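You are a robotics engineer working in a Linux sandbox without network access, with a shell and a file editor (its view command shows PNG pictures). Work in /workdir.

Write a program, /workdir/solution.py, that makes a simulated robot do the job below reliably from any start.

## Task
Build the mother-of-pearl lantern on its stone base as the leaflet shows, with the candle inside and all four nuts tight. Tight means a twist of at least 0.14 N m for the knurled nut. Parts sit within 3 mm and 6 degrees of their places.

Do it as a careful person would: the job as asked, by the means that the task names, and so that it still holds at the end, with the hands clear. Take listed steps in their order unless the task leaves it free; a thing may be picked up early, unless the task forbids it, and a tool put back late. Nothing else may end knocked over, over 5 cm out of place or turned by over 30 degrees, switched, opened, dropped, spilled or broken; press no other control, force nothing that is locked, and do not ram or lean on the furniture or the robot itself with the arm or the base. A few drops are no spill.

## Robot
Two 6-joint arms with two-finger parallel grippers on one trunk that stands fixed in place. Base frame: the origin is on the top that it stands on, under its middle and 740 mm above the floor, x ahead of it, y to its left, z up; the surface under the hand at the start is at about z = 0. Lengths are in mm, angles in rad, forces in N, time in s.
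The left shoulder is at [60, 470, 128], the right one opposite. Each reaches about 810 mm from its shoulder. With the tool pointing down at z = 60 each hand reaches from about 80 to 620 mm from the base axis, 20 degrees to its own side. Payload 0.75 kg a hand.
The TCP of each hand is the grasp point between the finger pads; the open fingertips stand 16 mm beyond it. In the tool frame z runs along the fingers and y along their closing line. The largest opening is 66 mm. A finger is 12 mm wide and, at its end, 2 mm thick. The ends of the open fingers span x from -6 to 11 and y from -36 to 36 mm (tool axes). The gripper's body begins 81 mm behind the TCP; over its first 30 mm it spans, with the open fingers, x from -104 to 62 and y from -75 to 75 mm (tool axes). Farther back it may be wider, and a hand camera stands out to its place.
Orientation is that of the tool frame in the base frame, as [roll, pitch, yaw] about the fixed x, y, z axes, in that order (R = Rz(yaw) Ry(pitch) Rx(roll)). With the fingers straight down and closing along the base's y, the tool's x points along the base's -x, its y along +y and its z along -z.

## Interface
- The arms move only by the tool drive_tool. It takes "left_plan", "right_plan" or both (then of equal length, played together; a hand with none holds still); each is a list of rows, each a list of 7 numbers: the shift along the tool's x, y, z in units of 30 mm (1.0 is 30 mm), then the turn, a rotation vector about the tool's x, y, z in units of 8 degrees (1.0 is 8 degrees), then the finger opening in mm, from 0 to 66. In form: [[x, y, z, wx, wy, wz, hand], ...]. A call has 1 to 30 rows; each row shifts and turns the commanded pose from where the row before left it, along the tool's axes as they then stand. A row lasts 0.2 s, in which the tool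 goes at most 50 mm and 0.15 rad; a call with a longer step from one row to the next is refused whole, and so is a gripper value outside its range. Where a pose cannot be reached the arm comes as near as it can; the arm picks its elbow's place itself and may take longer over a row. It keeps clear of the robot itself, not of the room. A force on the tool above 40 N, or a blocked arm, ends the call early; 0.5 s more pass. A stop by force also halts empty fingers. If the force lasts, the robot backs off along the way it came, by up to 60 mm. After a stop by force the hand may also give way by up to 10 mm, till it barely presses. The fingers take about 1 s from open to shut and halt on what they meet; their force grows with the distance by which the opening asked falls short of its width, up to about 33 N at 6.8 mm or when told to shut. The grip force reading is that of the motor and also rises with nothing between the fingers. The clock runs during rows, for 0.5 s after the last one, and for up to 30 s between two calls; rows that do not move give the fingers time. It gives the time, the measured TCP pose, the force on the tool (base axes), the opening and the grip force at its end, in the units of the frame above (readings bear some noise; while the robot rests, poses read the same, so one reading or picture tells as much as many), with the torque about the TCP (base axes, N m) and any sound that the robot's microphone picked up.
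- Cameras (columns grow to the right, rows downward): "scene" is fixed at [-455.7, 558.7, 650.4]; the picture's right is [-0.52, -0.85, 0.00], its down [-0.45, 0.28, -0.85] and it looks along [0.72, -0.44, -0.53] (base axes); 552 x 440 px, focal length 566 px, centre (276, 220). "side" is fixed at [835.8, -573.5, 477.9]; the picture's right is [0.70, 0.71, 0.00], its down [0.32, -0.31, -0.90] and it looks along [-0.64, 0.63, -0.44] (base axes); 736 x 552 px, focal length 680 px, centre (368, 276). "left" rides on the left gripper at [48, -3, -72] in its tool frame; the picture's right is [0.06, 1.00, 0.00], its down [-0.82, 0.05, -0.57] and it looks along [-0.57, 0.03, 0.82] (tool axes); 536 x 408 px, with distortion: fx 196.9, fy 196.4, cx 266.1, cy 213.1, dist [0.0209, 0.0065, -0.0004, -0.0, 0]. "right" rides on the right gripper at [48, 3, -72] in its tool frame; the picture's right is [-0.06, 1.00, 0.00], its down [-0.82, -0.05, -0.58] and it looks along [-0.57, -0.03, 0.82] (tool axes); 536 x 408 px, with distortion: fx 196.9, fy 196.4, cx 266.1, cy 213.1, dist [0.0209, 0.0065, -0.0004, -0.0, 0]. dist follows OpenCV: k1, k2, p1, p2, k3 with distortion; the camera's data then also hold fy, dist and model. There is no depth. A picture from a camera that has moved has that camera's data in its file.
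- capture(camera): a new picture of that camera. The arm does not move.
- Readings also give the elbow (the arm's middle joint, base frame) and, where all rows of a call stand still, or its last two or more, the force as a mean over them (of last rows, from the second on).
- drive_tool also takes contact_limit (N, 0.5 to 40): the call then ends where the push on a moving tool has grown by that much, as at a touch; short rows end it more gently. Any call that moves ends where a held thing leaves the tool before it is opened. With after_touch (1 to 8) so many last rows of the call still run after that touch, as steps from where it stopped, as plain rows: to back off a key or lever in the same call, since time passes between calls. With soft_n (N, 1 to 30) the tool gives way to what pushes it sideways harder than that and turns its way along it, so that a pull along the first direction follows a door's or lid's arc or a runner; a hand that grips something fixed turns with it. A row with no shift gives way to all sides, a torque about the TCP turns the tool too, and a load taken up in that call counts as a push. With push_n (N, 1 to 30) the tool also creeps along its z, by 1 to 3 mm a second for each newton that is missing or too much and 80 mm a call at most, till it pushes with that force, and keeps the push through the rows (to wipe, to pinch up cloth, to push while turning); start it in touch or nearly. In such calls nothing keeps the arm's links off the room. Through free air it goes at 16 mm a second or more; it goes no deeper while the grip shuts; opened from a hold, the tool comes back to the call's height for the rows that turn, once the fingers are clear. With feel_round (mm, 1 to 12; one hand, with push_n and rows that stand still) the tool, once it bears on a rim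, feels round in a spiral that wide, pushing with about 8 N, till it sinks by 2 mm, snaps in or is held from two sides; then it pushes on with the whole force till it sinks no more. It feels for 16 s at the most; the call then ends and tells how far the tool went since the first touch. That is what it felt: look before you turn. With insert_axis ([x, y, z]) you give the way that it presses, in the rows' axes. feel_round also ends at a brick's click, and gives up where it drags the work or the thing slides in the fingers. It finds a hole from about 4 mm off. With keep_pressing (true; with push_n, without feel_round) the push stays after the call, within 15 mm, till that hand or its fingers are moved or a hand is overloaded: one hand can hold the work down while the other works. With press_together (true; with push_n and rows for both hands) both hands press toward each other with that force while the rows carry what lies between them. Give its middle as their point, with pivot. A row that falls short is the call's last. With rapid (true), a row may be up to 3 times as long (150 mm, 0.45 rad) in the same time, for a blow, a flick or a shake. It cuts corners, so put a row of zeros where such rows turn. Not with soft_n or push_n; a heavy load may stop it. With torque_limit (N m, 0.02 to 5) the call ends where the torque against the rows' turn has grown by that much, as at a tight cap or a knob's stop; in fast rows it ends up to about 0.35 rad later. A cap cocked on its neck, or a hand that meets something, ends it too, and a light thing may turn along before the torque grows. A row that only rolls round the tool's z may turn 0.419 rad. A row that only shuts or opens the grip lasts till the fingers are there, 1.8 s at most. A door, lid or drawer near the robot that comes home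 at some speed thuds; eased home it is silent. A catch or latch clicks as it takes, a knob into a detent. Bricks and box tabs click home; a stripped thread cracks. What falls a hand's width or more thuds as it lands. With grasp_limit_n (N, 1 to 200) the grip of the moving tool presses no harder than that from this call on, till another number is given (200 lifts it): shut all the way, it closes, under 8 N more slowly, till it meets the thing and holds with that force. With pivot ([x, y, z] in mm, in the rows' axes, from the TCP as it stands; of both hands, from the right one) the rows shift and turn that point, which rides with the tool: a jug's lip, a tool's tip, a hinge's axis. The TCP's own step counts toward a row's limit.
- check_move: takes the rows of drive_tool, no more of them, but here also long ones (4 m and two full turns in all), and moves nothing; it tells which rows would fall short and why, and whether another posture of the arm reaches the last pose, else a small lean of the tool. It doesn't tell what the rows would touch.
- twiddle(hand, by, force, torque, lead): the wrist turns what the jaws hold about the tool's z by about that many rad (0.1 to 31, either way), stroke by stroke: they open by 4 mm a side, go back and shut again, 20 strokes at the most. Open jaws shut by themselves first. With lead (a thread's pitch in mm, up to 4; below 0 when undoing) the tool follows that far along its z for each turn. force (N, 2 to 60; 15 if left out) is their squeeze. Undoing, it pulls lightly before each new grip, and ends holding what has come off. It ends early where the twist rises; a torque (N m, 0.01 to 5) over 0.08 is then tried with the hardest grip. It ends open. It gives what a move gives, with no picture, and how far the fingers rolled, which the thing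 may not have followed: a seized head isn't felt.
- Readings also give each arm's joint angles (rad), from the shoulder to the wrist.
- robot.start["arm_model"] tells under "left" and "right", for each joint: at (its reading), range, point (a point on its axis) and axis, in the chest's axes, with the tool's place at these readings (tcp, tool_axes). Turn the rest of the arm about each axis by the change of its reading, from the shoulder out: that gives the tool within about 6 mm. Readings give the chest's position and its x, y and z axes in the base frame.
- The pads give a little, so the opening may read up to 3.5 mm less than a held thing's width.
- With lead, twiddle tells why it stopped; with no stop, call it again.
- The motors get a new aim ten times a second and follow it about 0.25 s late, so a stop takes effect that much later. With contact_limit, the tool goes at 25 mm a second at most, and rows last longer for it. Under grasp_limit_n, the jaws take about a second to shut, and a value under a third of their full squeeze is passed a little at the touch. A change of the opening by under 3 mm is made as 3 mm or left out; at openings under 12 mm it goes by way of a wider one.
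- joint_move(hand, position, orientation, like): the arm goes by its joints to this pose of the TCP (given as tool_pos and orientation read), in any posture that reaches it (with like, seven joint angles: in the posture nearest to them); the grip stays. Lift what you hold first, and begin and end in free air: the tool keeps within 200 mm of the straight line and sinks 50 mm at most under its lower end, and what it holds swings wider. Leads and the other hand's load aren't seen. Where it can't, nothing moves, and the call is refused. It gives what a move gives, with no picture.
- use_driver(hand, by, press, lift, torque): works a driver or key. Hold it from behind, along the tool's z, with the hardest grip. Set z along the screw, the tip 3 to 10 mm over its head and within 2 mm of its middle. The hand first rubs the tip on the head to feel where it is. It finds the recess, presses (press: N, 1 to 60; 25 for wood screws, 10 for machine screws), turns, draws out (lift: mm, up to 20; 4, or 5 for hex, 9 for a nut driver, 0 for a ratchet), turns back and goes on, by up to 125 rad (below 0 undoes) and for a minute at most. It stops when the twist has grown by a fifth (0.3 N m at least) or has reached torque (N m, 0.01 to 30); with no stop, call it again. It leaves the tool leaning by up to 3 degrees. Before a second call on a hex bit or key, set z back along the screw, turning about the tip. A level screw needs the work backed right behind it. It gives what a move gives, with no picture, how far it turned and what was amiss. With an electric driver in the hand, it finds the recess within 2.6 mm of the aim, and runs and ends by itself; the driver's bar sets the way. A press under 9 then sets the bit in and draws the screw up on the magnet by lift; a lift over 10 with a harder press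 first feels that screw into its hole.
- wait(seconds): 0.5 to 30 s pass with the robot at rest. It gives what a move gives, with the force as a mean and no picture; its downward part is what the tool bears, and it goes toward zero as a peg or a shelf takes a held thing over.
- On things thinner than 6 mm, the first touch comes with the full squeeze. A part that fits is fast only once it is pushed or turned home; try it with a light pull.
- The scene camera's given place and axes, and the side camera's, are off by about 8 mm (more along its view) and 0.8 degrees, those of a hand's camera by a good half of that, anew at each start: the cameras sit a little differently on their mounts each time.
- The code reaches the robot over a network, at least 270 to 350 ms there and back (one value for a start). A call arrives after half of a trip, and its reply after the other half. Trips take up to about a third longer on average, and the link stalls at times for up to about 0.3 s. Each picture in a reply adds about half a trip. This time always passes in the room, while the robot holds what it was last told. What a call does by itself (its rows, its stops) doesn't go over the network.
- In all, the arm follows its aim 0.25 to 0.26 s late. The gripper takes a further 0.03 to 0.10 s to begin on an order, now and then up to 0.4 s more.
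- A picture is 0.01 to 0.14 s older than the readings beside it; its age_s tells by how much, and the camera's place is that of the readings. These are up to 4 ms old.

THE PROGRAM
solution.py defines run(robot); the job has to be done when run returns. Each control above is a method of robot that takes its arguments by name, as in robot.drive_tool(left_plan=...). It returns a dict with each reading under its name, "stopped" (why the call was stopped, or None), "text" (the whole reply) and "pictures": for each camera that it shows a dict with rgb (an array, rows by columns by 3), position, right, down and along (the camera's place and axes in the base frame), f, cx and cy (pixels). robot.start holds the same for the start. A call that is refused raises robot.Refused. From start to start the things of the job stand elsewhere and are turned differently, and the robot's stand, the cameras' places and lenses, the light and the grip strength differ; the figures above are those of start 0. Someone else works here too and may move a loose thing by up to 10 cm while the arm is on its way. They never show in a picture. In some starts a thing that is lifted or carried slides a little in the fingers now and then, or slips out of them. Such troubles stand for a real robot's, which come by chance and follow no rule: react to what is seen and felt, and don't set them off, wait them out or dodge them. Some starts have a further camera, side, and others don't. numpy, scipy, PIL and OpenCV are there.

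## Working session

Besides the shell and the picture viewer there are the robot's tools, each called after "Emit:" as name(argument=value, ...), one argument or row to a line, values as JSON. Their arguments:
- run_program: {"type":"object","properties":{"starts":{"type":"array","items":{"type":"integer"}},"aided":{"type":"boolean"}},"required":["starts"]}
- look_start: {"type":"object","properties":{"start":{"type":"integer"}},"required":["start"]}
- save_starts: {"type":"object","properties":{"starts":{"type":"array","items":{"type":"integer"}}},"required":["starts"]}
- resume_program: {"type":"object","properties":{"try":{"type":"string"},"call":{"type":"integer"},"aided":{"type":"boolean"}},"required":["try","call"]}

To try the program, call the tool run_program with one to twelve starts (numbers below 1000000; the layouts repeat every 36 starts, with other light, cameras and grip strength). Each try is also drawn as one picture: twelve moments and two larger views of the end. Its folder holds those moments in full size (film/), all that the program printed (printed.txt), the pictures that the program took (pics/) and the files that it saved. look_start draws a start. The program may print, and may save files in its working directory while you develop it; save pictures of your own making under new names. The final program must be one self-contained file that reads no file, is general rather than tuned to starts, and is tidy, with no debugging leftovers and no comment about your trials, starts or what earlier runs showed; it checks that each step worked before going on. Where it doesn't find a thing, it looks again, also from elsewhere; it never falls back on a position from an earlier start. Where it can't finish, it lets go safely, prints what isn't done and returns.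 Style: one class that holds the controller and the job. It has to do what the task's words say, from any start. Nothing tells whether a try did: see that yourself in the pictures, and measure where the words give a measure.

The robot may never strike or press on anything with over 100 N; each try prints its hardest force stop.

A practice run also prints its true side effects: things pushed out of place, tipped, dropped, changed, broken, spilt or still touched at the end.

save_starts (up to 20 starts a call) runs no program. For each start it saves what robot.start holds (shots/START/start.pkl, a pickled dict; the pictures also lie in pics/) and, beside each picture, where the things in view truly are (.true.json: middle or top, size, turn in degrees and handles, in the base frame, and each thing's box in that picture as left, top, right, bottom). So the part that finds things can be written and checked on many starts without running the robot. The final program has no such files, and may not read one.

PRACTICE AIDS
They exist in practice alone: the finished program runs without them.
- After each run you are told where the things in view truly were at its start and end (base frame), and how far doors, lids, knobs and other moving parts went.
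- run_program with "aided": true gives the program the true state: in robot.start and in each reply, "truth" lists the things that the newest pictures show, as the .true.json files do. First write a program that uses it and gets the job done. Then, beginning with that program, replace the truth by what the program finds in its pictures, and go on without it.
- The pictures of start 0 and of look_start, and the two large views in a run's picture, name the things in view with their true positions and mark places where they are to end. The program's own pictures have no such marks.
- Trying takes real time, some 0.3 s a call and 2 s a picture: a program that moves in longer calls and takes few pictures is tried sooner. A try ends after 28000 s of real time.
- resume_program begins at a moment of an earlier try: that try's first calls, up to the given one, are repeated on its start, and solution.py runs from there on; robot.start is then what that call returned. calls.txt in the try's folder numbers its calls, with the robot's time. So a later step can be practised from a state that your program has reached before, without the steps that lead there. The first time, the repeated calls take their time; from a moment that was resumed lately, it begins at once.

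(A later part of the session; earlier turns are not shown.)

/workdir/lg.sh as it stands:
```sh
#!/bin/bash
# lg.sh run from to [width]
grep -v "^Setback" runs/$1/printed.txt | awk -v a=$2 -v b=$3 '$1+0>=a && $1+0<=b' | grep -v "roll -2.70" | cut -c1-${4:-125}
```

```bash
cd /workdir; grep -H TROUBLE runs/033*/printed.txt | cut -c1-220; echo; grep -H "tight at" runs/033*/printed.txt | cut -c1-160 | head -60; echo; grep STOP runs/033_start238/printed.txt | grep -v roll | cut -c1-220
```

```text
runs/033_start227/printed.txt:  67 TROUBLE the nut has slid in the fingers
runs/033_start228/printed.txt: 360 TROUBLE the pane has slid in the fingers
runs/033_start228/printed.txt: 797 TROUBLE the nut has slid in the fingers
runs/033_start228/printed.txt:1112 TROUBLE the nut is not where it was
runs/033_start229/printed.txt:  72 TROUBLE the nut has slid in the fingers
runs/033_start229/printed.txt: 440 TROUBLE the panel has slid in the fingers
runs/033_start229/printed.txt: 524 TROUBLE the pane has slid in the fingers
runs/033_start229/printed.txt:1106 TROUBLE the nut slipped out of the fingers
runs/033_start229/printed.txt:1146 TROUBLE the nut is not where it was left
runs/033_start230/printed.txt: 259 TROUBLE the panel has slid in the fingers
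runs/033_start231/printed.txt: 580 TROUBLE the nut is not where it was
runs/033_start232/printed.txt: 305 TROUBLE the panel has slid in the fingers
runs/033_start232/printed.txt: 386 TROUBLE the panel has slid in the fingers
runs/033_start232/printed.txt: 635 TROUBLE the nut has slid in the fingers
runs/033_start232/printed.txt: 640 TROUBLE the nut slipped out of the fingers
runs/033_start232/printed.txt:1147 TROUBLE the nut slipped out of the fingers
runs/033_start232/printed.txt:1195 TROUBLE the nut slipped out of the fingers
runs/033_start232/printed.txt:1248 TROUBLE the nut slipped out of the fingers
runs/033_start232/printed.txt:1285 TROUBLE the nut has slid in the fingers
runs/033_start232/printed.txt:1361 TROUBLE the fingers did not get the nut on its rod
runs/033_start233/printed.txt: 946 TROUBLE the nut has slid in the fingers
runs/033_start233/printed.txt: 956 TROUBLE the nut slipped out of the fingers
runs/033_start234/printed.txt: 747 TROUBLE the nut is not where it was
runs/033_start235/printed.txt: 111 TROUBLE the cup is not where it was
runs/033_start238/printed.txt: 131 TROUBLE the candle is not where it was
runs/033_start238/printed.txt: 346 TROUBLE the panel has slid in the fingers
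runs/033_start238/printed.txt: 423 TROUBLE the panel has slid in the fingers

runs/033_start227/printed.txt: 835   tight at 0.3, twist 0.264 base (274.1 -54.9 0.0 | 0.0 0.0 -1.0)
runs/033_start227/printed.txt:1006   tight at 1.1, twist 0.250 base (271.2 -57.4 0.0 | 0.0 0.0 1.7)
runs/033_start227/printed.txt:1165   tight at 0.9, twist 0.246 base (270.4 -58.7 0.0 | 0.0 0.0 0.6)
runs/033_start227/printed.txt:1328   tight at 0.8, twist 0.250 base (275.2 -60.7 0.0 | 0.0 0.0 -1.5)
runs/033_start228/printed.txt: 759   tight at 0.1, twist 0.248 base (327.9 108.8 0.0 | 0.0 0.0 -1.4)
runs/033_start228/printed.txt: 951   tight at 0.7, twist 0.234 base (324.3 112.0 0.0 | 0.0 0.0 -2.4)
runs/033_start228/printed.txt:1106   tight at 0.5, twist 0.307 base (325.1 111.9 0.0 | 0.0 0.0 -2.0)
runs/033_start228/printed.txt:1324   tight at 0.4, twist 0.215 base (315.9 119.3 0.0 | 0.0 0.0 -1.5)
runs/033_start229/printed.txt: 799   tight at 0.2, twist 0.280 base (331.8 -4.5 0.0 | 0.0 0.0 -0.4)
runs/033_start229/printed.txt: 887   tight at 0.0, twist 0.292 base (331.4 -7.5 0.0 | 0.0 0.0 -2.7)
runs/033_start229/printed.txt:1064   tight at 0.6, twist 0.255 base (329.4 -4.9 0.0 | 0.0 0.0 -1.9)
runs/033_start229/printed.txt:1337   tight at 0.4, twist 0.296 base (334.4 3.2 0.0 | 0.0 0.0 5.3)
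runs/033_start230/printed.txt: 751   tight at 0.8, twist 0.266 base (330.4 -98.5 0.0 | 0.0 0.0 -0.7)
runs/033_start230/printed.txt: 876   tight at 0.8, twist 0.291 base (328.5 -103.2 0.0 | 0.0 0.0 0.8)
runs/033_start230/printed.txt: 995   tight at 1.1, twist 0.290 base (326.3 -100.0 0.0 | 0.0 0.0 -2.2)
runs/033_start230/printed.txt:1176   tight at 0.9, twist 0.268 base (328.6 -97.8 0.0 | 0.0 0.0 -5.6)
runs/033_start231/printed.txt: 737   tight at 0.6, twist 0.303 base (329.5 2.9 0.0 | 0.0 0.0 0.4)
runs/033_start231/printed.txt: 884   tight at 0.4, twist 0.301 base (343.8 15.4 0.0 | 0.0 0.0 -5.1)
runs/033_start231/printed.txt: 985   tight at 0.5, twist 0.305 base (341.7 11.8 0.0 | 0.0 0.0 -4.0)
runs/033_start231/printed.txt:1084   tight at 0.6, twist 0.301 base (344.8 5.8 0.0 | 0.0 0.0 -7.7)
runs/033_start232/printed.txt: 796   tight at 0.6, twist 0.251 base (332.0 -4.6 0.0 | 0.0 0.0 2.2)
runs/033_start232/printed.txt: 956   tight at 0.4, twist 0.259 base (330.5 0.9 0.0 | 0.0 0.0 0.5)
runs/033_start232/printed.txt:1135   tight at 0.6, twist 0.231 base (335.1 -8.7 0.0 | 0.0 0.0 -4.7)
runs/033_start232/printed.txt:1508   tight at -0.1, twist 0.276 base (336.4 -4.1 0.0 | 0.0 0.0 -2.8)
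runs/033_start233/printed.txt: 706   tight at 0.7, twist 0.301 base (330.3 0.1 0.0 | 0.0 0.0 -0.7)
runs/033_start233/printed.txt: 814   tight at 0.5, twist 0.292 base (325.8 -4.9 0.0 | 0.0 0.0 -0.2)
runs/033_start233/printed.txt: 908   tight at 0.4, twist 0.292 base (325.4 -8.9 0.0 | 0.0 0.0 -3.8)
runs/033_start233/printed.txt:1035   tight at 0.4, twist 0.293 base (325.6 -8.0 0.0 | 0.0 0.0 -3.5)
runs/033_start234/printed.txt: 720   tight at 0.8, twist 0.308 base (325.6 94.2 0.0 | 0.0 0.0 3.7)
runs/033_start234/printed.txt: 867   tight at 0.8, twist 0.303 base (323.6 96.2 0.0 | 0.0 0.0 3.1)
runs/033_start234/printed.txt:1027   tight at 0.1, twist 0.295 base (326.3 101.6 0.0 | 0.0 0.0 2.3)
runs/033_start234/printed.txt:1167   tight at 0.7, twist 0.292 base (328.2 102.1 0.0 | 0.0 0.0 2.2)
runs/033_start235/printed.txt: 809   tight at 0.7, twist 0.303 base (331.8 -99.9 0.0 | 0.0 0.0 -1.0)
runs/033_start235/printed.txt: 923   tight at 0.5, twist 0.323 base (327.6 -107.2 0.0 | 0.0 0.0 0.4)
runs/033_start235/printed.txt:1009   tight at 0.6, twist 0.295 base (325.6 -106.0 0.0 | 0.0 0.0 -1.1)
runs/033_start235/printed.txt:1095   tight at 0.6, twist 0.302 base (324.7 -107.1 0.0 | 0.0 0.0 -1.9)
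runs/033_start236/printed.txt: 747   tight at 0.6, twist 0.254 base (325.8 -0.4 0.0 | 0.0 0.0 0.8)
runs/033_start236/printed.txt: 856   tight at 0.6, twist 0.293 base (323.2 4.5 0.0 | 0.0 0.0 -0.6)
runs/033_start236/printed.txt:1035   tight at 0.3, twist 0.264 base (323.8 -0.1 0.0 | 0.0 0.0 -2.6)
runs/033_start236/printed.txt:1218   tight at 0.1, twist 0.273 base (323.4 4.2 0.0 | 0.0 0.0 -0.6)
runs/033_start237/printed.txt: 758   tight at 0.5, twist 0.311 base (332.8 0.2 0.0 | 0.0 0.0 -2.0)
runs/033_start237/printed.txt: 941   tight at 0.5, twist 0.248 base (331.8 3.6 0.0 | 0.0 0.0 -3.0)
runs/033_start237/printed.txt:1106   tight at 0.7, twist 0.306 base (330.9 1.0 0.0 | 0.0 0.0 -3.6)
runs/033_start237/printed.txt:1325   tight at 0.0, twist 0.264 base (334.0 7.8 0.0 | 0.0 0.0 -4.5)
runs/033_start238/printed.txt: 903   tight at 0.6, twist 0.295 base (330.4 -54.4 0.0 | 0.0 0.0 0.3)
runs/033_start238/printed.txt:1067   tight at 0.8, twist 0.306 base (324.7 -57.1 0.0 | 0.0 0.0 3.1)
runs/033_start238/printed.txt:1237   tight at 0.7, twist 0.292 base (326.9 -67.1 0.0 | 0.0 0.0 -1.6)
runs/033_start238/printed.txt:1359   tight at 0.7, twist 0.291 base (327.4 -66.6 0.0 | 0.0 0.0 -1.8)

1261 STOP stopped in row 5 (right hand): the force on the tool passed its limit at 40 N (the readings are from after the stop); the commanded pose is now the measured one [373. -24. 172.]
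```

```bash
cd /workdir; ls; wc -l src/*; cat mk.py
```

```text
boot.py
boot2.py
boot3.py
carve.py
core.py
dev.py
exp.py
geo0.py
kin0.py
kin1.py
lab.py
lg.sh
lib0.py
mk.py
mkres.py
mv.py
ov.py
pics
runs
shots
show.py
solution.py
src
start0
sub.py
tmp
util.py
vis0.py
   149 src/a_geometry.py
   327 src/b_shapes.py
   222 src/c_pictures.py
   223 src/d_filter.py
   210 src/e_seeing.py
   211 src/f_motion.py
   193 src/g_planning.py
   369 src/h_handling.py
  1904 total
"""mk.py [dev|final] [extra file]: joins src/*.py into solution.py"""
import sys,glob,re
mode=sys.argv[1] if len(sys.argv)>1 else 'dev'
src=''.join(open(f).read() for f in sorted(glob.glob('/workdir/src/[a-z]_*.py')))
if mode=='final':
    src=''.join(l for l in src.splitlines(True) if not l.rstrip().endswith('# DEV'))
    open('/workdir/solution.py','w').write(src)
else:
    open('/workdir/core.py','w').write(src)
    if mode=='dev':
        extra=''.join(open(f).read() for f in sys.argv[2:])
        open('/workdir/solution.py','w').write(src+open('/workdir/dev.py').read()+extra)
```

```bash
cd /workdir; ./lg.sh 033_start238 1236 1285 220
```

```text
1237   tight at 0.7, twist 0.292 base (326.9 -67.1 0.0 | 0.0 0.0 -1.6)
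1238 TAKE nut 4 right tilt 0 [ 472. -138.    0.] seat None q [ 0.69  0.72  1.16 -0.01  1.24 -0.1 ] cost 0.0 drop 0
1242 confirm 0.9690169952222147 0.9690169952222147
1244 take miss [-1.2 -0.1 -2.4] [ 0.1 -0.2 -0.2] share 0.80
1246 take miss [0.3 0.3 0.6] [0.1 0.  0.2] share 0.88
1247 gripped 20.6 of 22.0 30.9
1249 held (-0.5 0.2 -1.5 | 0.1 0.3 -0.0) share 0.70
1249 LEAVE nut 4 right tilt 0 [372. -24. 145.] seat 2 q [ 0.97  0.69  0.73 -0.    1.66 -0.05] cost 3.8 drop 0
1255   to 13.5: (0.4 -1.8 9.4 | 0.2 0.6 -0.2) share 0.48 (-0.2 0.0 0.2 | -0.0 -1.0 0.0)
1257   to 13.5: (-0.6 -1.1 19.2 | -0.2 0.1 0.2) share 0.52 (0.1 0.0 0.0 | -0.0 0.7 0.0)
1259   to 4.0: (-0.6 -0.3 6.9 | -0.4 -0.7 0.0) share 0.41 (0.1 0.1 -0.3 | -0.1 1.5 0.0)
1260   roll 2.70 -> 2.688 20.6 [12.7, 18.5, 4.2] twist 0.04 
1261 STOP stopped in row 5 (right hand): the force on the tool passed its limit at 40 N (the readings are from after the stop); the commanded pose is now the measured one [373. -24. 172.]
1265   pulled (0.7 1.7 7.5 | 1.9 1.9 -97.4)
1268 left (-0.2 0.0 5.8 | -2.0 -1.9 148.0) share 0.86
1273   nut at 5.9 share 0.57 [  2.5  -0.3 -22.2] base (327.4 -67.1 0.0 | 0.0 0.0 -1.6)
1275   nut at 5.8 share 0.61 [1.2 0.2 2.8] base (327.4 -67.1 0.0 | 0.0 0.0 -1.6)
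1277   nut at 5.7 share 0.69 [-1.1  0.9 -1.4] base (327.4 -67.1 0.0 | 0.0 0.0 -1.6)
1279   nut at 5.8 share 0.77 [ 1.9  0.4 -3.5] base (327.4 -67.1 0.0 | 0.0 0.0 -1.7)
1281   nut at 5.8 share 0.68 [ 1.6 -0.2  2.6] base (327.4 -67.0 0.0 | 0.0 0.0 -1.6)
1283   nut at 5.8 share 0.67 [-0.9  0.6  1.9] base (327.4 -67.1 0.0 | 0.0 0.0 -1.6)
```

```bash
cd /workdir; cat src/f_motion.py src/g_planning.py
```

```text
    # ---- moving

    def order(self, name, arm, **arguments):
        """One call of the robot for an arm; gives why it was stopped, if it was."""
        try:
            self.reading = getattr(self.robot, name)(**arguments)
        except self.robot.Refused as refusal:
            return f"refused, {refusal}"
        arm.opening, arm.travelled = self.reading[arm.side + "_opening"], []
        for side in self.arms:
            self.arms[side].joints = self.read_joints(side)  # an arm at rest may still creep
        return self.reading["stopped"] or ("out of reach" if "out of reach" in self.reading["text"] else None)

    @staticmethod
    def command_for(arm, joints):
        aim = joints + (arm.leads * lead_terms(arm.side, joints, arm.way)).sum(1)
        aim[2] = max(aim[2], ELBOW_BEND + 0.12)
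        return aim

    @staticmethod
    def learn_leads(arm):
        """Learns sag and friction from where the joints came to rest, of those that travelled one way at the end."""
        terms = lead_terms(arm.side, arm.joints, arm.way)
        for j in arm.travelled:
            doubt = arm.lead_doubt[j] + np.diag([0.5e-3, 0, 0.4e-3, 0]) ** 2
            gain = doubt @ terms[j] / (terms[j] @ doubt @ terms[j] + 2.5e-3 ** 2)
            arm.leads[j] += gain * np.clip(arm.aim[j] - arm.joints[j] - arm.leads[j] @ terms[j], -8e-3, 8e-3)
            arm.lead_doubt[j] = doubt - np.outer(gain, terms[j] @ doubt)

    def restate(self, arm):
        """Sets the arm's command outright; a long series of rows lets it drift."""
        tool = chain(arm.side, arm.aim)[6]
        stopped = self.order("joint_move", arm, hand=arm.side, position=tool[:3, 3].tolist(),
                             orientation=Rotation.from_matrix(tool[:3, :3]).as_euler("xyz").tolist(),
                             like=np.insert(arm.aim * JOINT_SIGNS[arm.side], 2, 0).tolist())
        if stopped:
            print(f"The {arm.side} arm did not take a new command: {stopped}")

    def take_over(self, arm, joints):
        """Gives an arm whose command is not known a new one."""
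        arm.way = np.zeros(6)
        arm.aim = self.command_for(arm, joints)
        self.restate(arm)

    def check_hold(self, arm):
        """Notes a held part as lost if the fingers have closed on nothing."""
        part = arm.held
        if part and arm.opening < part.width / 2:
            arm.held, part.tried = None, []
            self.lose(part)
            raise Trouble(f"the {part.kind} slipped out of the fingers")

    def follow(self, arm, path, opening=None, learn=True):
        """Drives through joint readings, one a row, with the command led by what sag and friction take."""
        arm.grip = arm.grip if opening is None else float(opening)
        rows, last, start = [], arm.joints, arm.joints
        for joints in path:
            moved = abs(joints - last) > 1e-3
            arm.way, last = np.where(moved, np.sign(joints - last), arm.way), np.where(moved, joints, last)
            aim = self.command_for(arm, joints)
            poses = [chain(arm.side, between)[6]
                     for between in np.linspace(arm.aim, aim, int(stride_between(arm.side, arm.aim, aim) / 31) + 2)]
            rows += [[*(step_of(inv(a) @ b) / ROW_UNITS).tolist(), arm.grip] for a, b in zip(poses, poses[1:])]
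            arm.aim = aim
        for first in range(0, len(rows), 30):
            stopped = self.order("drive_tool", arm, **{arm.side + "_plan": rows[first:first + 30]})
            if stopped:
                self.note("STOP", stopped, self.pose(arm)[:3, 3].round())  # DEV
                self.take_over(arm, arm.joints)
                self.set_grip(arm, arm.grip)
            self.check_hold(arm)
            if stopped:
                raise Trouble(f"the {arm.side} arm was stopped: {stopped}")
        self.tally(arm, start, path, learn)  # DEV
        if learn:
            arm.travelled = np.flatnonzero((arm.joints - ([start] * 5 + list(path))[-6]) * arm.way > 3e-3)

    def relax(self, arm):
        """Takes the lead for friction off the command, so that the arm rests without strain."""
        arm.way = np.zeros(6)
        self.follow(arm, [arm.joints], learn=False)

    def set_grip(self, arm, opening):
        arm.grip = float(opening)
        self.order("drive_tool", arm, **{arm.side + "_plan": [[0.0] * 6 + [arm.grip]] * 2})

    def joints_to(self, arm, tool):
        """The joint readings at which the hand truly has a pose."""
        joints = joints_for(arm.side, tool)
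        return joints - self.joint_errors(arm, joints - self.joint_errors(arm, joints))

    def glide(self, arm, tool, stride=10, learn=True, again=False):
        """Moves the hand straight to a pose, slowing toward its end; a further try makes up for the last one's miss."""
        arm.beyond = again * np.clip(arm.beyond + 0.6 * (arm.goal - arm.joints), -0.01, 0.01)
        arm.goal, start = self.joints_to(arm, tool), self.pose(arm)
        step = step_of(inv(start) @ tool)
        count = int(1.5 * max(norm(step[:3]), 220 * norm(step[3:])) / stride) + 2
        shares = np.sin(np.arange(1, count + 1) / count * np.pi / 2)
        path = [self.joints_to(arm, start @ motion(share * step)) + share * arm.beyond for share in shares]
        self.follow(arm, path, learn=learn)

    def wiggle(self, arm, tool, radius, twist):
        """Presses toward a pose while circling about it, wider and then narrower."""
        angles = np.arange(1, 29) * 2 * np.pi / 7
        sizes = np.sin(np.pi * (angles / angles[-1]) ** 1.4)
        changes = [shift(size * radius * np.cos(angle), size * radius * np.sin(angle))
                   @ spin(2, size * twist * np.sin(0.7 * angle)) for size, angle in zip(sizes, angles)]
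        centre = shift(*tool[:3, 3])
        self.follow(arm, [self.joints_to(arm, centre @ change @ inv(centre) @ tool) for change in changes], learn=False)

    def obstacles(self, but=None, extra=()):
        room = [(FIXTURES, shift()), (WALL, shift(y=self.middle + self.middle_doubt))]
        if self.base.local is None and self.base.last is not None:
            room.append((FINISHED, self.base.last))
        return pack(room + [(body.form, self.pose(body)) for body in self.known() + list(extra) if body is not but])

    def hand(self, arm, openings, part=None):
        bodies = [finger for opening in openings for finger in self.fingers(arm, opening)] + [part]
        return pack([(PALM, shift())] + [(body.form, body.local) for body in bodies if body])

    def leeway(self, arm, joints, hand, enough):
        """How far the elbow keeps from the house, and the hand from where the robot guards the feet of its arms."""
        frames = chain(arm.side, joints)
        elbow = carry(frames[2], ELBOW_SHAPE.corners)[:, 1].min() - self.middle - self.middle_doubt - HOUSE - 12
        return clearance(hand, frames[6], GUARD_PACK, min(elbow, enough))

    def detours(self, arm, goal):
        """The corners of ways to some joint angles, each with the lack of room that will do for it.

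        They go ever higher, then step aside as well, and at last are left to chance.
        """
        ends, rises = (arm.joints, goal), sorted(itertools.product((0, 40, 90, 150, 220), repeat=2), key=sum)
        for aside, heights in itertools.product(((0, 0), (120, 0), (0, 90), (-80, 0)), rises):
            first, last = (raised(arm.side, end, height) for end, height in zip(ends, heights))
            yield [first, raised(arm.side, first, 0, *aside), raised(arm.side, last, 0, *aside), last], 0.0
        for _ in range(200):
            yield [raised(arm.side, end, *self.rng.uniform([0, -60, -60], [220, 100, 100])) for end in ends], 0.3

    def travel(self, arm, tool, opening=None):
        """Moves the hand to a pose by the first way that keeps clear of all things."""
        self.restate(arm)
        world, goal = self.obstacles(arm.held, self.limb(self.other(arm))), self.joints_to(arm, tool)
        hand = self.hand(arm, [max(arm.opening, opening or 0)], arm.held)

        def room(joints):
            pose = self.hand_pose(arm, joints)
            height = carry(pose, hand.corners)[:, 2].min()
            return clearance(hand, pose, world, self.leeway(arm, joints, hand, min(25, height)))

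        ends, best = (room(arm.joints), room(goal)), None
        for corners, tolerated in self.detours(arm, goal):
            path = np.vstack([arm.joints] + [np.linspace(a, b, int(stride_between(arm.side, a, b) / 7) + 2)[1:]
                                             for a, b in zip([arm.joints, *corners], [*corners, goal]) if a is not b])
            gone = 7 * np.arange(len(path))
            needs = np.minimum(20, np.minimum(ends[0] + 0.15 * gone, ends[1] + 0.15 * gone[::-1]) - 2)
            rooms, lack = np.zeros(len(path)), 0
            for index in np.argsort(np.arange(len(path)) % 4, kind="stable"):
                rooms[index] = room(path[index])
                lack = max(lack, (needs[index] - rooms[index]) / max(needs[index], 3))
                if best and lack >= best.lack:
                    break
            else:
                best = Record(path=path, rooms=rooms, lack=lack)
            if best.lack <= tolerated:
                break
        if best.lack > 0.7 or ends[1] < -4:
            raise Trouble(f"the {arm.side} hand has no free way")
        rows, index = [], 0
        while index < len(best.path) - 1:
            pace = min(best.rooms[index:index + 5].min() / 6, 1 + index, (len(best.path) - index) / 2)
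            index += int(np.clip(pace, 1, 4))
            rows.append(best.path[index])
        self.follow(arm, rows, opening)

    def park(self, arm):
        if not arm.parked:
            self.travel(arm, outward_pose(arm.side, *PARKED))
            arm.parked = True

    def call_on(self, arm):
        """Clears the table for an arm."""
        self.park(self.other(arm))
        arm.parked = False

    def watch(self, arm, depth):
        """Has the free hand look at the plate that an arm is about to lower by some depth; lists that hand if it can.

        Where the plate does not stand out from what lies behind it, the hand tries another side.
        """
        helper, plate, sights = self.other(arm), self.pose(arm.held), []
        sweep = pack([(body.form, shift(z=-z) @ self.pose(body)) for body in self.limb(arm) for z in (0, depth)])

        def rate(away, sight):
            return away / max(abs(sight @ plate[:3, 1]), 0.05) + 200 * sum(sight @ poor > 0.95 for poor in sights)

        while len(sights) < 3:
            tool = self.vantage(helper, plate[:3, 3], range(-45, 46, 15), (15, 30, 45), (210, 250, 290, 330), rate,
                                [(sweep, 45), (self.obstacles(), 25)])
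            if tool is None:
                break
            helper.parked = False
            self.travel(helper, tool, 66)
            self.look(arm)
            self.look(helper)
            sight = plate[:3, 3] - self.camera(helper)[:3, 3]
            sights.append(sight / norm(sight))
            self.note("watch share %.2f" % arm.held.group_share, sights[-1].round(2))  # DEV
            if arm.held.group_share > 0.35:
                break
        return [helper] if sights else []

    # ---- planning

    @staticmethod
    def station(part, parent, local, world, gate=0.0, seat=None, rank=0, lean=shift(), cost=0.0):
        """A place where a hand may take a part or leave it; the opening that leads there lies `gate` above it."""
        return Record(part=part, parent=parent, local=local, world=world, gate=gate, seat=seat, rank=rank, lean=lean,
                      rise=max(gate + 14, 40 * (seat is None)), cost=cost, holds={})

    def place_of(self, station):
        """The pose of a station, in line with the parts that guide a part into it."""
        guides = self.all(PARTS[station.part.kind].guide) if station.parent is self.base else []
        slips = [guide.local[:2, 3] - PARTS[guide.kind].seats[guide.seat][:2, 3] for guide in guides
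                 if guide.seat is not None and norm(guide.local[:2, 3] - station.local[:2, 3]) < 50]
        return self.pose(station.parent) @ shift(*np.mean(slips or [(0, 0)], 0)) @ station.local

    def is_free(self, parent, local, part):
        point = carry(self.pose(parent) @ local, part.form.centre)
        return all(norm(carry(self.pose(body), body.form.centre) - point) > 20 for body in self.known()
                   if body is not part and (body.kind == part.kind or body.kind in PLATES))

    def best_hold(self, arm, grasp, station):
        """The cheapest way for a grasp to serve a station, among the part's equal turns, or None."""
        rules, options, seated = PARTS[station.part.kind], [], station.seat is not None
        screwed = seated and station.part.kind == "nut"
        if screwed and (grasp.tool[2, 2] > -0.995 or norm(grasp.tool[:2, 3]) > 3.5):
            return None
        place = self.place_of(station)
        for like in np.array(rules.likes) @ station.lean:
            tool = place @ like @ grasp.tool
            tries = sum(side == arm.side and norm(old[:3, 3] - tool[:3, 3]) + 80 * norm(old[:3, 2] - tool[:3, 2]) < 12
                        for side, old in station.part.tried)
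            if tool[2, 2] < -0.45 + 0.1 * grasp.give and abs(tool[2, 1]) < 0.2 and tries < 2:
                joints = np.array([self.joints_to(arm, shift(z=z) @ tool) for z in (0, station.rise)])
                spare = room_to_limits(joints).min(0)
                if spare.min() > -0.06 * grasp.give:
                    strain = np.maximum(1 - spare / [0.2, 0.2, 0.3, 0.3, 0.2, 0.3], 0) ** 2 @ [1, 1, 2, 1, 1, 1]
                    strain = strain * (1 + 2 * screwed) + 0.3 * joints[0, 3] ** 2 + 0.12 * joints[0, 5] ** 2
                    options.append((station.cost + strain + 2 * tries, like, tool, joints))
        best, hand = None, options and self.hand(arm, [grasp.width - 1, grasp.width + 10 if seated else grasp.opening])
        least = 1 - 2 * grasp.give
        for cost, like, tool, joints in sorted(options, key=lambda option: option[0]):
            if best and cost >= best.cost:
                break
            if carry(tool, hand.corners)[:, 2].min() < least - 0.5:
                continue
            if tool[2, 2] > -0.9 and clearance(FOREARM_PACK, chain(arm.side, joints[0])[3], station.world, 15) < 15:
                continue
            leeway = min(self.leeway(arm, posture, hand, 8) for posture in joints)
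            for drop in range(0, 1 + rules.drop * seated, 2):
                room = leeway
                for z in np.arange(drop, station.rise + 12, 12):
                    room = clearance(hand, shift(z=z) @ tool, station.world, room) if room > least else room
                roomy = cost + drop / 4
                total = roomy + (8 - room) ** 2 / 16 + 4 * (room <= 1)
                if room > least and (not best or total < best.cost):
                    best = Record(arm=arm, grasp=grasp, station=station, like=like, drop=drop, cost=total)
                if best and best.cost <= roomy:
                    break
        return best

    def hold_at(self, station, arm, grasp):
        if (arm.side, id(grasp)) not in station.holds:
            station.holds[arm.side, id(grasp)] = self.best_hold(arm, grasp, station)
        return station.holds[arm.side, id(grasp)]

    def holds_at(self, station, awkward=False):
        kind = station.part.kind
        choice = TIPPING_GRASPS[kind] if station.rank else PARTS[kind].grasps + SPARE_GRASPS[kind] * awkward
        holds = (self.hold_at(station, arm, grasp) for arm in self.arms.values() for grasp in choice)
        return [hold for hold in holds if hold]

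    def takes_of(self, parts, awkward=False):
        """The holds that take any of some parts; awkward ones use spare grasps, and may tip the part as they close."""
        takes = []
        for part in parts:
            world = self.obstacles(part)
            for tip in (0, -1, 1) if awkward and not part.rank else (0,):
                lean = shift(z=12) @ spin(0, tip * (4 if part.parent else 9) * DEG) @ shift(z=-12)
                here = self.station(part, None, self.pose(part), world, part.gate,
                                    rank=part.rank, lean=lean, cost=1.5 * abs(tip))
                takes += self.holds_at(here, awkward)
        return takes

    def cheapest_move(self, takes, stations):
        """Of some holds that take a part, the cheapest that can also leave it at one of some stations.

        After setbacks chance has a say, so that the same move is not tried over and over.
        """
        pairs = ((take, self.hold_at(station, take.arm, take.grasp)) for take in takes for station in stations)
        moves = [Record(take=take, leave=leave, cost=6 + take.grasp.cost + take.cost + leave.cost
                        + self.rng.uniform(0, max(self.setbacks - 1, 0))) for take, leave in pairs if leave]
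        return min(moves, key=lambda move: move.cost, default=None)

    def free_seats(self, part, world, leans=(0, 2, 4, 6, 8)):
        """The seats that are open to a part; a nut may lean a little for a far rod."""
        rules = PARTS[part.kind]
        return [self.station(part, self.base, local, world, rules.gate, seat, 0, spin(1, -lean * DEG), lean * 0.75)
                for seat, local in enumerate(rules.seats) if self.is_free(self.base, local, part)
                for lean in (leans if part.kind == "nut" else (0,))]

    def free_slots(self, part, world, rank=0):
        """Where a plate or a post can wait: in a rack, and an upright plate also on a panel in the lantern."""
        rules, racks = PARTS["pane"], [rack for rack in self.known() if rack.kind in RACKS]
        places = [(self.base, rules.seats[panel.seat], rules.gate) for panel in self.all("panel")
                  if panel.seat is not None and part.kind in PLATES and not rank]
        places += [(rack, slot @ ON_END[part.kind] if rank else slot, RACK_DEPTH) for rack in racks
                   if part.kind in (("post",) if rack.kind == "post rack" else PLATES)
                   for slot in rack_slots(rack.kind)]
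        return [self.station(part, parent, local, world, gate, rank=rank) for parent, local, gate in places
                if self.is_free(parent, local, part)]

    def crowded(self, part):
        """The obstacles as they will be once the lantern stands and the frame has left its stand."""
        lantern = Record(kind="lantern", form=FINISHED, parent=self.base, local=shift())
        return self.obstacles(part, [lantern, *self.stands])

    def table_stops(self, part, rest, rank):
        """Places on the bare table that both hands reach, the handiest first, each with the part's turns."""
        world = self.crowded(part)
        probe = pack([(shape(prism(circle(4, count=4), 1, 60, ANY)), shift())])
        size = norm(carry(rest, part.form.corners)[:, :2], axis=1).max()
        spots = np.mgrid[60:470:20, -260:261:20].reshape(2, -1).T
        far = np.max([norm(spots - shoulder[:2], axis=1) for shoulder in SHOULDERS.values()], 0)
        spots, far = spots[far < 650], far[far < 650]
        rooms = np.array([clearance(probe, shift(*spot), world, size + 60) for spot in spots]) - size
        merits = np.where(rooms > 8, rooms - np.maximum(far - 520, 0) / 2, -np.inf)
        while np.isfinite(merits.max()):
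            spot = spots[merits.argmax()]
            merits[norm(spots - spot, axis=1) < 35] = -np.inf
            yield [self.station(part, None, shift(*spot) @ turn @ rest, world, rank=rank)
                   for turn in turns_about_z(12)[:12 if rank else max(12 // len(PARTS[part.kind].likes), 1)]]

    def stops(self, part, world, rank):
        """Batches of places where a part can wait in a posture of some rank."""
        rest = dict(RESTS[part.kind]).get(rank)
        if rest is None or part.kind in PLATES and not rank:
            return [[slot] for slot in self.free_slots(part, world, rank)]
        return list(itertools.islice(self.table_stops(part, rest, rank), 8 if rank else 26))

    def by_way_of(self, takes, batches, goals, best=None):
        """The first move of the cheapest way from some holds over one stop to a goal, if that beats a given move."""
        for count, stops in enumerate(batches):
            if best and count > (12 if stops[0].parent else 2 if stops[0].rank else 5):
                break
            for stop in stops:
                first = self.cheapest_move(takes, [stop])
                onward = first and self.cheapest_move(self.holds_at(stop), goals)
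                if onward and (not best or first.cost + onward.cost < best.cost):
                    best = Record(take=first.take, leave=first.leave, cost=first.cost + onward.cost)
        return best

    def plan(self, part, takes, two_stops=False):
        """The first move of the cheapest way from some holds to a free seat, by way of a stop or two if need be.

        Where no such way is in sight, it is a gain to bring a fallen part nearer to upright.
        """
        world = self.obstacles(part)
        goals = self.free_seats(part, world)
        if two_stops and not part.rank:
            goals = [stop for stops in self.stops(part, world, 0)[:12] for stop in stops
                     if self.cheapest_move(self.holds_at(stop), goals)]
        best = None if part.regrip else self.cheapest_move(takes, goals)
        for rank in range(part.rank + 1):
            batches = [] if best and best.cost < 13 else self.stops(part, world, rank)
            best = self.by_way_of(takes, batches, goals, best)
            goals = sum(batches[:8], [])
            best = best or self.cheapest_move(takes, goals * (rank < part.rank))
            if best:
                break
        return best

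    def next_take(self, loose):
        """The move that brings one of some loose parts on; a seated pane may move to a seat that they do not get to."""
        loose = [part for part in loose if part.parent is self.base] or loose
        stranded = [part for part in loose if not self.takes_of([part])]
        movable = [pane for pane in self.all("pane")
                   if loose[0].kind == "pane" and not loose[0].rank and pane.seat is not None and pane.handled < 2]

        def plan_for(parts, awkward=False, two_stops=False):
            part = loose[0] if parts is movable else parts[0]
            return self.plan(part, self.takes_of(parts, awkward), two_stops)

        return (stranded and plan_for(stranded, True) or plan_for(loose) or plan_for(loose, True)
                or plan_for(loose, True, two_stops=True) or movable and plan_for(movable))

    def next_leave(self, arm):
        """Where the held part can go with the grasp as it truly is; a little less room and reach will do for that."""
        part = arm.held
        grasp = Record(tool=inv(part.local), width=part.width, opening=part.width + 14, cost=0, give=1)
        takes = [Record(arm=arm, grasp=grasp, cost=0)]
        return (self.plan(part, takes) or self.plan(part, takes, two_stops=True)
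                or self.cheapest_move(takes, sum(self.stops(part, self.obstacles(part), part.rank), [])))
```

```bash
cd /workdir; cat src/h_handling.py
```

```text
    # ---- handling

    def confirm(self, part):
        """Checks by the last picture that a part, or what it stands in, is where it was."""
        thing = part.parent or part
        if max(thing.share or 0, part.share or 0) < (0.6 if part.kind == "nut" else 0.3):
            self.lose(part if thing is self.base else thing)
            raise Trouble(f"the {thing.kind} is not where it was")

    def confirm_base(self):
        """Checks by the last picture, if that shows its place, that the stone base is where it was."""
        if self.base.group_share is not None and self.base.group_share < 0.2:
            self.lose(self.base)
            raise Trouble("the base is not where it was")

    def withdraw(self, arm, height):
        """Lifts the hand straight up to a height."""
        self.glide(arm, shift(z=max(height - self.pose(arm)[2, 3], 0)) @ self.pose(arm), 7)

    def take(self, hold):
        """Grips a part and lifts it clear."""
        arm, part, grasp = hold.arm, hold.station.part, hold.grasp

        def tool(rise=0.0):
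            return shift(z=rise) @ self.pose(part) @ hold.like @ grasp.tool

        part.tried.append((arm.side, tool()))
        self.call_on(arm)
        self.travel(arm, tool(hold.station.rise), grasp.opening)
        self.look(arm)
        self.note("confirm", part.share, (part.parent or part).share)  # DEV
        self.confirm(part)
        arm.clear_above = tool(hold.station.rise)[2, 3]
        if part.parent is self.base:
            self.glide(arm, tool(hold.station.rise - 15))
            self.look(arm)
        for tries in range(3):
            self.glide(arm, tool(), again=tries > 0)
            self.look(arm)
            miss = step_of(inv(tool()) @ self.pose(arm))
            self.note("take miss", miss[:3].round(1), (miss[3:] / DEG).round(1), "share %.2f" % (part.share or 0))  # DEV
            if (abs(miss[:3]) < [1.8, 1.3, 1.8]).all():
                break
        if abs(miss[:3]).max() > 5:
            raise Trouble(f"the {arm.side} hand does not get to the {part.kind}")
        self.set_grip(arm, 0)
        self.note("gripped %.1f of %.1f" % (arm.opening, grasp.width), self.reading[arm.side + "_finger_force"])  # DEV
        if not -2.5 < arm.opening - grasp.width < 1.5:
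            self.set_grip(arm, grasp.opening)
            self.lose(part)
            raise Trouble(f"the fingers did not get the {part.kind}")
        arm.held, part.width, part.seat = part, arm.opening, None
        part.handled += 1
        held = self.pose(arm) @ motion(-miss * [1, 0, 1, 0, 1, 0]) @ inv(grasp.tool)
        self.locate(part, arm, held, [1, 0.4, 1, 0.7, 1.5, 0.7], self.pose(arm))
        self.withdraw(arm, arm.clear_above)
        self.look(arm)
        self.note("held", self.show(part.local @ grasp.tool), "share %.2f" % (part.share or 0))  # DEV

    def leave(self, hold):
        """Brings the held part to its place and lets go of it."""
        arm, station, part = hold.arm, hold.station, hold.arm.held
        if part.kind == "nut" and station.seat is not None:
            self.wind_back(hold)
        above = shift(z=station.rise) @ self.place_of(station) @ hold.like @ inv(part.local)
        self.call_on(arm)
        self.travel(arm, above)
        arm.clear_above = above[2, 3]
        self.look(arm)
        eyes = [arm]
        if station.parent is self.base:
            self.confirm_base()
        if part.kind in PLATES and (station.parent is self.base or station.parent and self.setbacks):
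            eyes += self.watch(arm, station.rise)
        self.lower(hold, eyes)
        arm.held, part.regrip, released = None, False, self.pose(part)
        self.set_grip(arm, min(part.width + (10 if station.gate else 30), 66))
        self.note_at(part, station, self.place_of(station) @ hold.like, 1.5)
        self.withdraw(arm, arm.clear_above)
        shares = []
        for eye in eyes:
            self.look(eye, dragged=part.slack)
            shares.append(part.share or 0)
            self.note("left", self.show(inv(self.place_of(station) @ hold.like) @ self.pose(part)), "share %.2f" % (part.share or 0))  # DEV
        height = (self.pose(part) - self.place_of(station))[2, 3]
        if max(shares) < 0.28:
            self.lose(part)
            part.last = released
            raise Trouble(f"the {part.kind} is not where it was left")
        if height > 3 and not part.slack:
            part.seat = None
            raise Trouble(f"the {part.kind} is stuck {height:.0f} mm above its place")
        if height < 0 and station.parent:
            part.local = shift(z=-height) @ part.local

    def lower(self, hold, eyes):
        """Lines the held part up over its place and lowers it, wiggling it through the opening where it catches."""
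        arm, station = hold.arm, hold.station
        part, gate, grip = arm.held, station.gate, arm.held.local

        def goal():
            return self.place_of(station) @ hold.like

        def miss():
            """How far each corner of the part's foot is from its place."""
            corners = carry(goal(), part.form.corners)
            foot = corners[:, 2] < corners[:, 2].min() + 0.5
            return (carry(self.pose(part), part.form.corners) - corners)[foot]

        def sink(height, wiggle=0.0, **options):
            """Gives how high the part's foot then is."""
            tool = shift(z=height) @ goal() @ inv(grip)
            if wiggle:
                self.wiggle(arm, tool, wiggle, 1.5 * DEG)
            else:
                self.glide(arm, tool, **options)
            for eye in eyes:
                self.look(eye)
            self.note("  wiggle" if wiggle else "  to", "%.1f:" % height, self.show(inv(goal()) @ self.pose(part)), "share %.2f" % (part.share or 0), self.show(grip @ inv(part.local)))  # DEV
            return miss()[:, 2].max()

        def enter(depth, limit, wiggle):
            return sink(depth, stride=4, learn=False) < limit or sink(depth, wiggle) < limit

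        def check_grip():
            slide = step_of(inv(part.local @ hold.grasp.tool)) * [1, 1, 1, 60, 60, 60]
            if norm(slide) > (8 if part.kind == "pane" else 4):
                raise Trouble(f"the {part.kind} has slid in the fingers")

        end = hold.drop or -2
        for attempt in range(3):
            check_grip()
            for tries, enough in enumerate((1.2, 1.2, 1.6, 2.0, 2.4)):
                grip = part.local
                sink(gate + 5, again=tries > 0)
                check_grip()
                if norm(miss()[:, :2].mean(0)) < enough or not gate:
                    break
            if not gate:
                sink(-1.5, stride=3, learn=False)
                return
            if part.kind == "nut":
                enter(gate - 4.5, gate - 0.7, 1.5 + attempt / 2)
                if self.catch_thread(arm, station, grip):
                    return
            else:
                steps = [(gate - 5, gate - 2, 2.5 + attempt), (gate - 17, gate - 12, 2)]
                steps = [step for step in steps if step[0] > end + 4]
                limit = end + 5
                if part.kind in PLATES:
                    limit = max(end + 12, gate / 2 - 3) if len(steps) > 1 else end + 6
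                if all(enter(*step) for step in steps + [(end, limit, 1.5 if steps else 2.5 + attempt)]):
                    return
            sink(gate + 8)
        part.regrip = True
        raise Trouble(f"the {part.kind} does not go in")

    def put_down(self, arm):
        """Lowers the held part to a free spot of the table just as it hangs, and lets go."""
        part = arm.held
        low = carry(self.pose(part), part.form.corners)[:, 2].min()
        start, world = shift(z=-low) @ self.pose(arm), self.obstacles(part)
        hand, outward = self.hand(arm, [part.width + 20], part), chain(arm.side, arm.joints)[1][:3, 0]
        turns = np.arange(0, 90, 6) * DEG * -np.sign(arm.joints[0])
        for reach, turn in itertools.product((0, -60, -120, -180, 60), turns):
            tool = shift(*SHOULDERS[arm.side]) @ spin(2, turn) @ shift(*reach * outward - SHOULDERS[arm.side]) @ start
            if room_to_limits(self.joints_to(arm, tool)).min() > 0 and clearance(hand, tool, world, 20) >= 20:
                self.travel(arm, shift(z=40) @ tool)
                arm.clear_above = self.pose(arm)[2, 3] + 40
                self.glide(arm, tool, 4, learn=False)
                self.set_grip(arm, min(part.width + 20, 66))
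                arm.held = None
                self.lose(part)
                return self.clear_hands()
        raise Trouble(f"there is no room to set the {part.kind} down")

    # ---- screwing

    def wind_back(self, hold):
        """Turns a hold about the nut's axis to where the wrist begins a stroke."""
        wrist = self.joints_to(hold.arm, self.place_of(hold.station) @ hold.like @ hold.grasp.tool)[5]
        hold.like = hold.like @ spin(2, wrist + STROKE)

    def roll(self, arm, wrist, stride=0.2, **limits):
        """Turns the wrist alone to an angle; gives whether that was stopped."""
        count = int(abs(wrist - arm.aim[5]) / stride) + 1
        rows = [[0.0] * 5 + [float((wrist - arm.aim[5]) / count / ROW_UNITS[5]), arm.grip]] * count
        arm.aim = np.r_[arm.aim[:5], wrist]
        stopped = any(self.order("drive_tool", arm, **{arm.side + "_plan": rows[first:first + 30]}, **limits)
                      for first in range(0, count, 30))
        self.note("  roll %.2f -> %.3f" % (wrist, arm.joints[5]), arm.opening, self.reading[arm.side + "_ft_force"], "twist %.2f" % self.twist(arm), "STOP" * stopped)  # DEV
        if stopped:
            self.take_over(arm, arm.joints)
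        self.check_hold(arm)
        return stopped

    def twist(self, arm):
        """The torque that opposes screwing in."""
        return -chain(arm.side, arm.joints)[6][:3, 2] @ self.reading[arm.side + "_torque"]

    def catch_thread(self, arm, seat, grip):
        """Gives the nut on its rod a first stroke and tries it with a light pull; turns back if it is not fast."""
        self.roll(arm, STROKE, torque_limit=0.15)
        try:
            self.glide(arm, shift(z=7) @ self.pose(arm), 3, learn=False)
        except Trouble:
            if not arm.held:
                raise
        self.look(arm, dragged=True)
        self.relax(arm)
        self.note("  pulled", self.show(inv(self.place_of(seat)) @ self.pose(arm) @ grip))  # DEV
        offset = (self.pose(arm) @ grip - self.place_of(seat))[:3, 3]
        if offset[2] < THREAD + 3 and norm(offset[:2]) < 4.5:
            return True
        self.roll(arm, -STROKE)
        return False

    def firm_up(self, arm):
        """Turns the wrist on in small steps, till the twist is ample or the pads slip; gives the highest twist."""
        twists, highest = [], 0.0
        while len(twists) < 20 and arm.aim[5] < JOINT_HIGH[5] and highest < AMPLE_TWIST:
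            self.roll(arm, arm.aim[5] + 0.025)
            twists.append(self.twist(arm))
            highest = max(highest, sum(twists[-4:]) / 4)
        return highest

    def screw_down(self, nut):
        """Turns a nut down its rod, stroke by stroke, until the twist is ample or as high as the pads can bring it."""
        stations = [station for station in self.free_seats(nut, self.obstacles(nut)) if station.seat == nut.seat]
        holds = [hold for station in stations for hold in self.holds_at(station)]
        if not holds:
            raise Trouble("no hand gets at a nut on its rod")
        hold = min(holds, key=lambda hold: hold.cost)
        self.wind_back(hold)
        arm, seat = hold.arm, hold.station.local

        def height():
            return nut.local[2, 3] - seat[2, 3]

        def tool(rise=0.0):
            knurl = self.pose(self.base) @ shift(*nut.local[:3, 3]) @ shift(z=KNURL + rise)
            return knurl @ hold.like @ shift(z=-KNURL) @ hold.grasp.tool @ shift(OUTWARD, 0, -0.5)

        self.call_on(arm)
        self.travel(arm, tool(25), hold.grasp.opening)
        arm.clear_above = tool(25)[2, 3]
        self.look(arm)
        self.confirm_base()
        firm_strokes = 0
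        for _ in range(16):
            for tries, enough in enumerate((0.9, 0.9, 0.9, 1.2, 1.5, 2.0)):
                miss = step_of(inv(tool()) @ self.pose(arm))
                self.note("  nut at %.1f" % height(), "share %.2f" % (nut.share or 0), miss[:3].round(1), "base", self.show(self.base.local))  # DEV
                if (abs(miss[:3]) < [enough, 2 * enough, 3.2]).all():
                    break
                self.glide(arm, tool(), 5, again=tries > 0)
                self.look(arm)
            self.relax(arm)
            self.set_grip(arm, 0)
            if abs(arm.opening - nut.width) > 2.5:
                self.set_grip(arm, hold.grasp.opening)
                raise Trouble("the fingers did not get the nut on its rod")
            twist = self.roll(arm, STROKE, 0.2 if height() > 1.6 else 0.07, torque_limit=0.12) and self.firm_up(arm)
            sunk = max(height() - PITCH * (arm.joints[5] + STROKE) / (2 * np.pi), 0)
            self.set_grip(arm, hold.grasp.opening)
            self.locate(nut, self.base, self.pose(self.base) @ seat @ shift(z=sunk), [0.3, 0.3, 0.5, 0.5, 0.5, 0])
            self.roll(arm, -STROKE)
            self.look(arm, dragged=True)
            self.confirm_base()
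            firm_strokes += twist > LEAST_TWIST
            if (twist > AMPLE_TWIST or firm_strokes >= 3) and height() < 2.5:
                nut.slack = False
                self.note("  tight at %.1f, twist %.3f" % (height(), twist), "base", self.show(self.base.local))  # DEV
                return self.withdraw(arm, arm.clear_above)
        raise Trouble("a nut does not come tight")

    # ---- the job

    def start(self):
        """Finds all things and marks the small parts that have to be moved aside before the lantern bars the way."""
        for arm in self.arms.values():
            self.take_over(arm, raised(arm.side, arm.joints, max(280 - self.pose(arm)[2, 3], 5)))
        self.survey()
        for _ in range(2):
            if len(self.known()) < len(self.bodies):
                self.survey(again=True)
        self.stands = [Record(kind="stand", form=STAND, parent=None, local=shift(z=-14) @ frame.local)
                       for frame in self.all("frame") if frame.local is not None]
        self.make_room()

    def make_room(self):
        for part in self.all("nut") + self.all("cowl"):
            if part.local is not None and self.base.local is not None:
                holds = self.holds_at(self.station(part, None, part.local, self.crowded(part)))
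                part.regrip = all(hold.cost > 1.5 for hold in holds)

    def undone(self):
        return [part for kind in PARTS for part in self.all(kind) if part.seat is None or part.slack]

    def pending(self):
        """The parts that the next step is about."""
        undone = self.undone()
        urgent = [part for part in undone if part.regrip or part.slack or part.rank]
        return urgent[:1] or [part for part in undone if part.kind == undone[0].kind]

    def clear_hands(self):
        """Lifts a hand that was left among the things."""
        for arm in self.arms.values():
            height, arm.clear_above = arm.clear_above, 0.0
            if height > self.pose(arm)[2, 3] + 6:
                self.withdraw(arm, height)

    def advance(self, loose):
        """Takes the next step with some loose parts of one kind."""
        self.clear_hands()
        if self.base.local is None:
            return self.find_again(self.base)
        for arm in self.arms.values():
            if arm.held:
                move = self.next_leave(arm)
                if move: self.describe(move.leave)  # DEV
                return self.leave(move.leave) if move else self.put_down(arm)
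        if loose[0].slack:
            return self.screw_down(loose[0])
        lost = [part for part in loose if not self.is_known(part)]
        if lost:
            return self.find_again(lost[0].parent or lost[0])
        move = self.next_take(loose)
        if not move:
            raise Trouble(f"no hand can bring a {loose[0].kind} to its place")
        self.describe(move.take)  # DEV
        return self.take(move.take)

    def build(self):
        """Works through the leaflet's steps for as long as that gets it on."""
        fewest, patience = len(self.undone()), PATIENCE
        while self.undone() and patience > 0:
            self.checkpoint(None)  # DEV
            try:
                self.advance(self.pending())
                patience -= 1
            except Trouble as trouble:
                self.note("TROUBLE", trouble)  # DEV
                print(f"Setback: {trouble}.")
                patience, self.setbacks = patience - 3, self.setbacks + 1
            if len(self.undone()) < fewest:
                fewest, patience, self.setbacks = len(self.undone()), PATIENCE, 0

    def finish(self):
        """Sets down what is still held, parks the hands and tells what is not done."""
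        for arm in self.arms.values():
            for step in (self.clear_hands, lambda: arm.held and self.put_down(arm), lambda: self.park(arm)):
                try:
                    step()
                except Trouble as trouble:
                    print(f"Setback: {trouble}.")
        undone = [part.kind + " (not tight)" * part.slack for part in self.undone()]
        print("Not in place: " + ", ".join(undone) + "." if undone else "The lantern is built and its nuts are tight.")


def run(robot):
    """Does the whole job."""
    builder = LanternBuilder(robot)
    try:
        builder.start()
        builder.build()
    finally:
        builder.finish()
```

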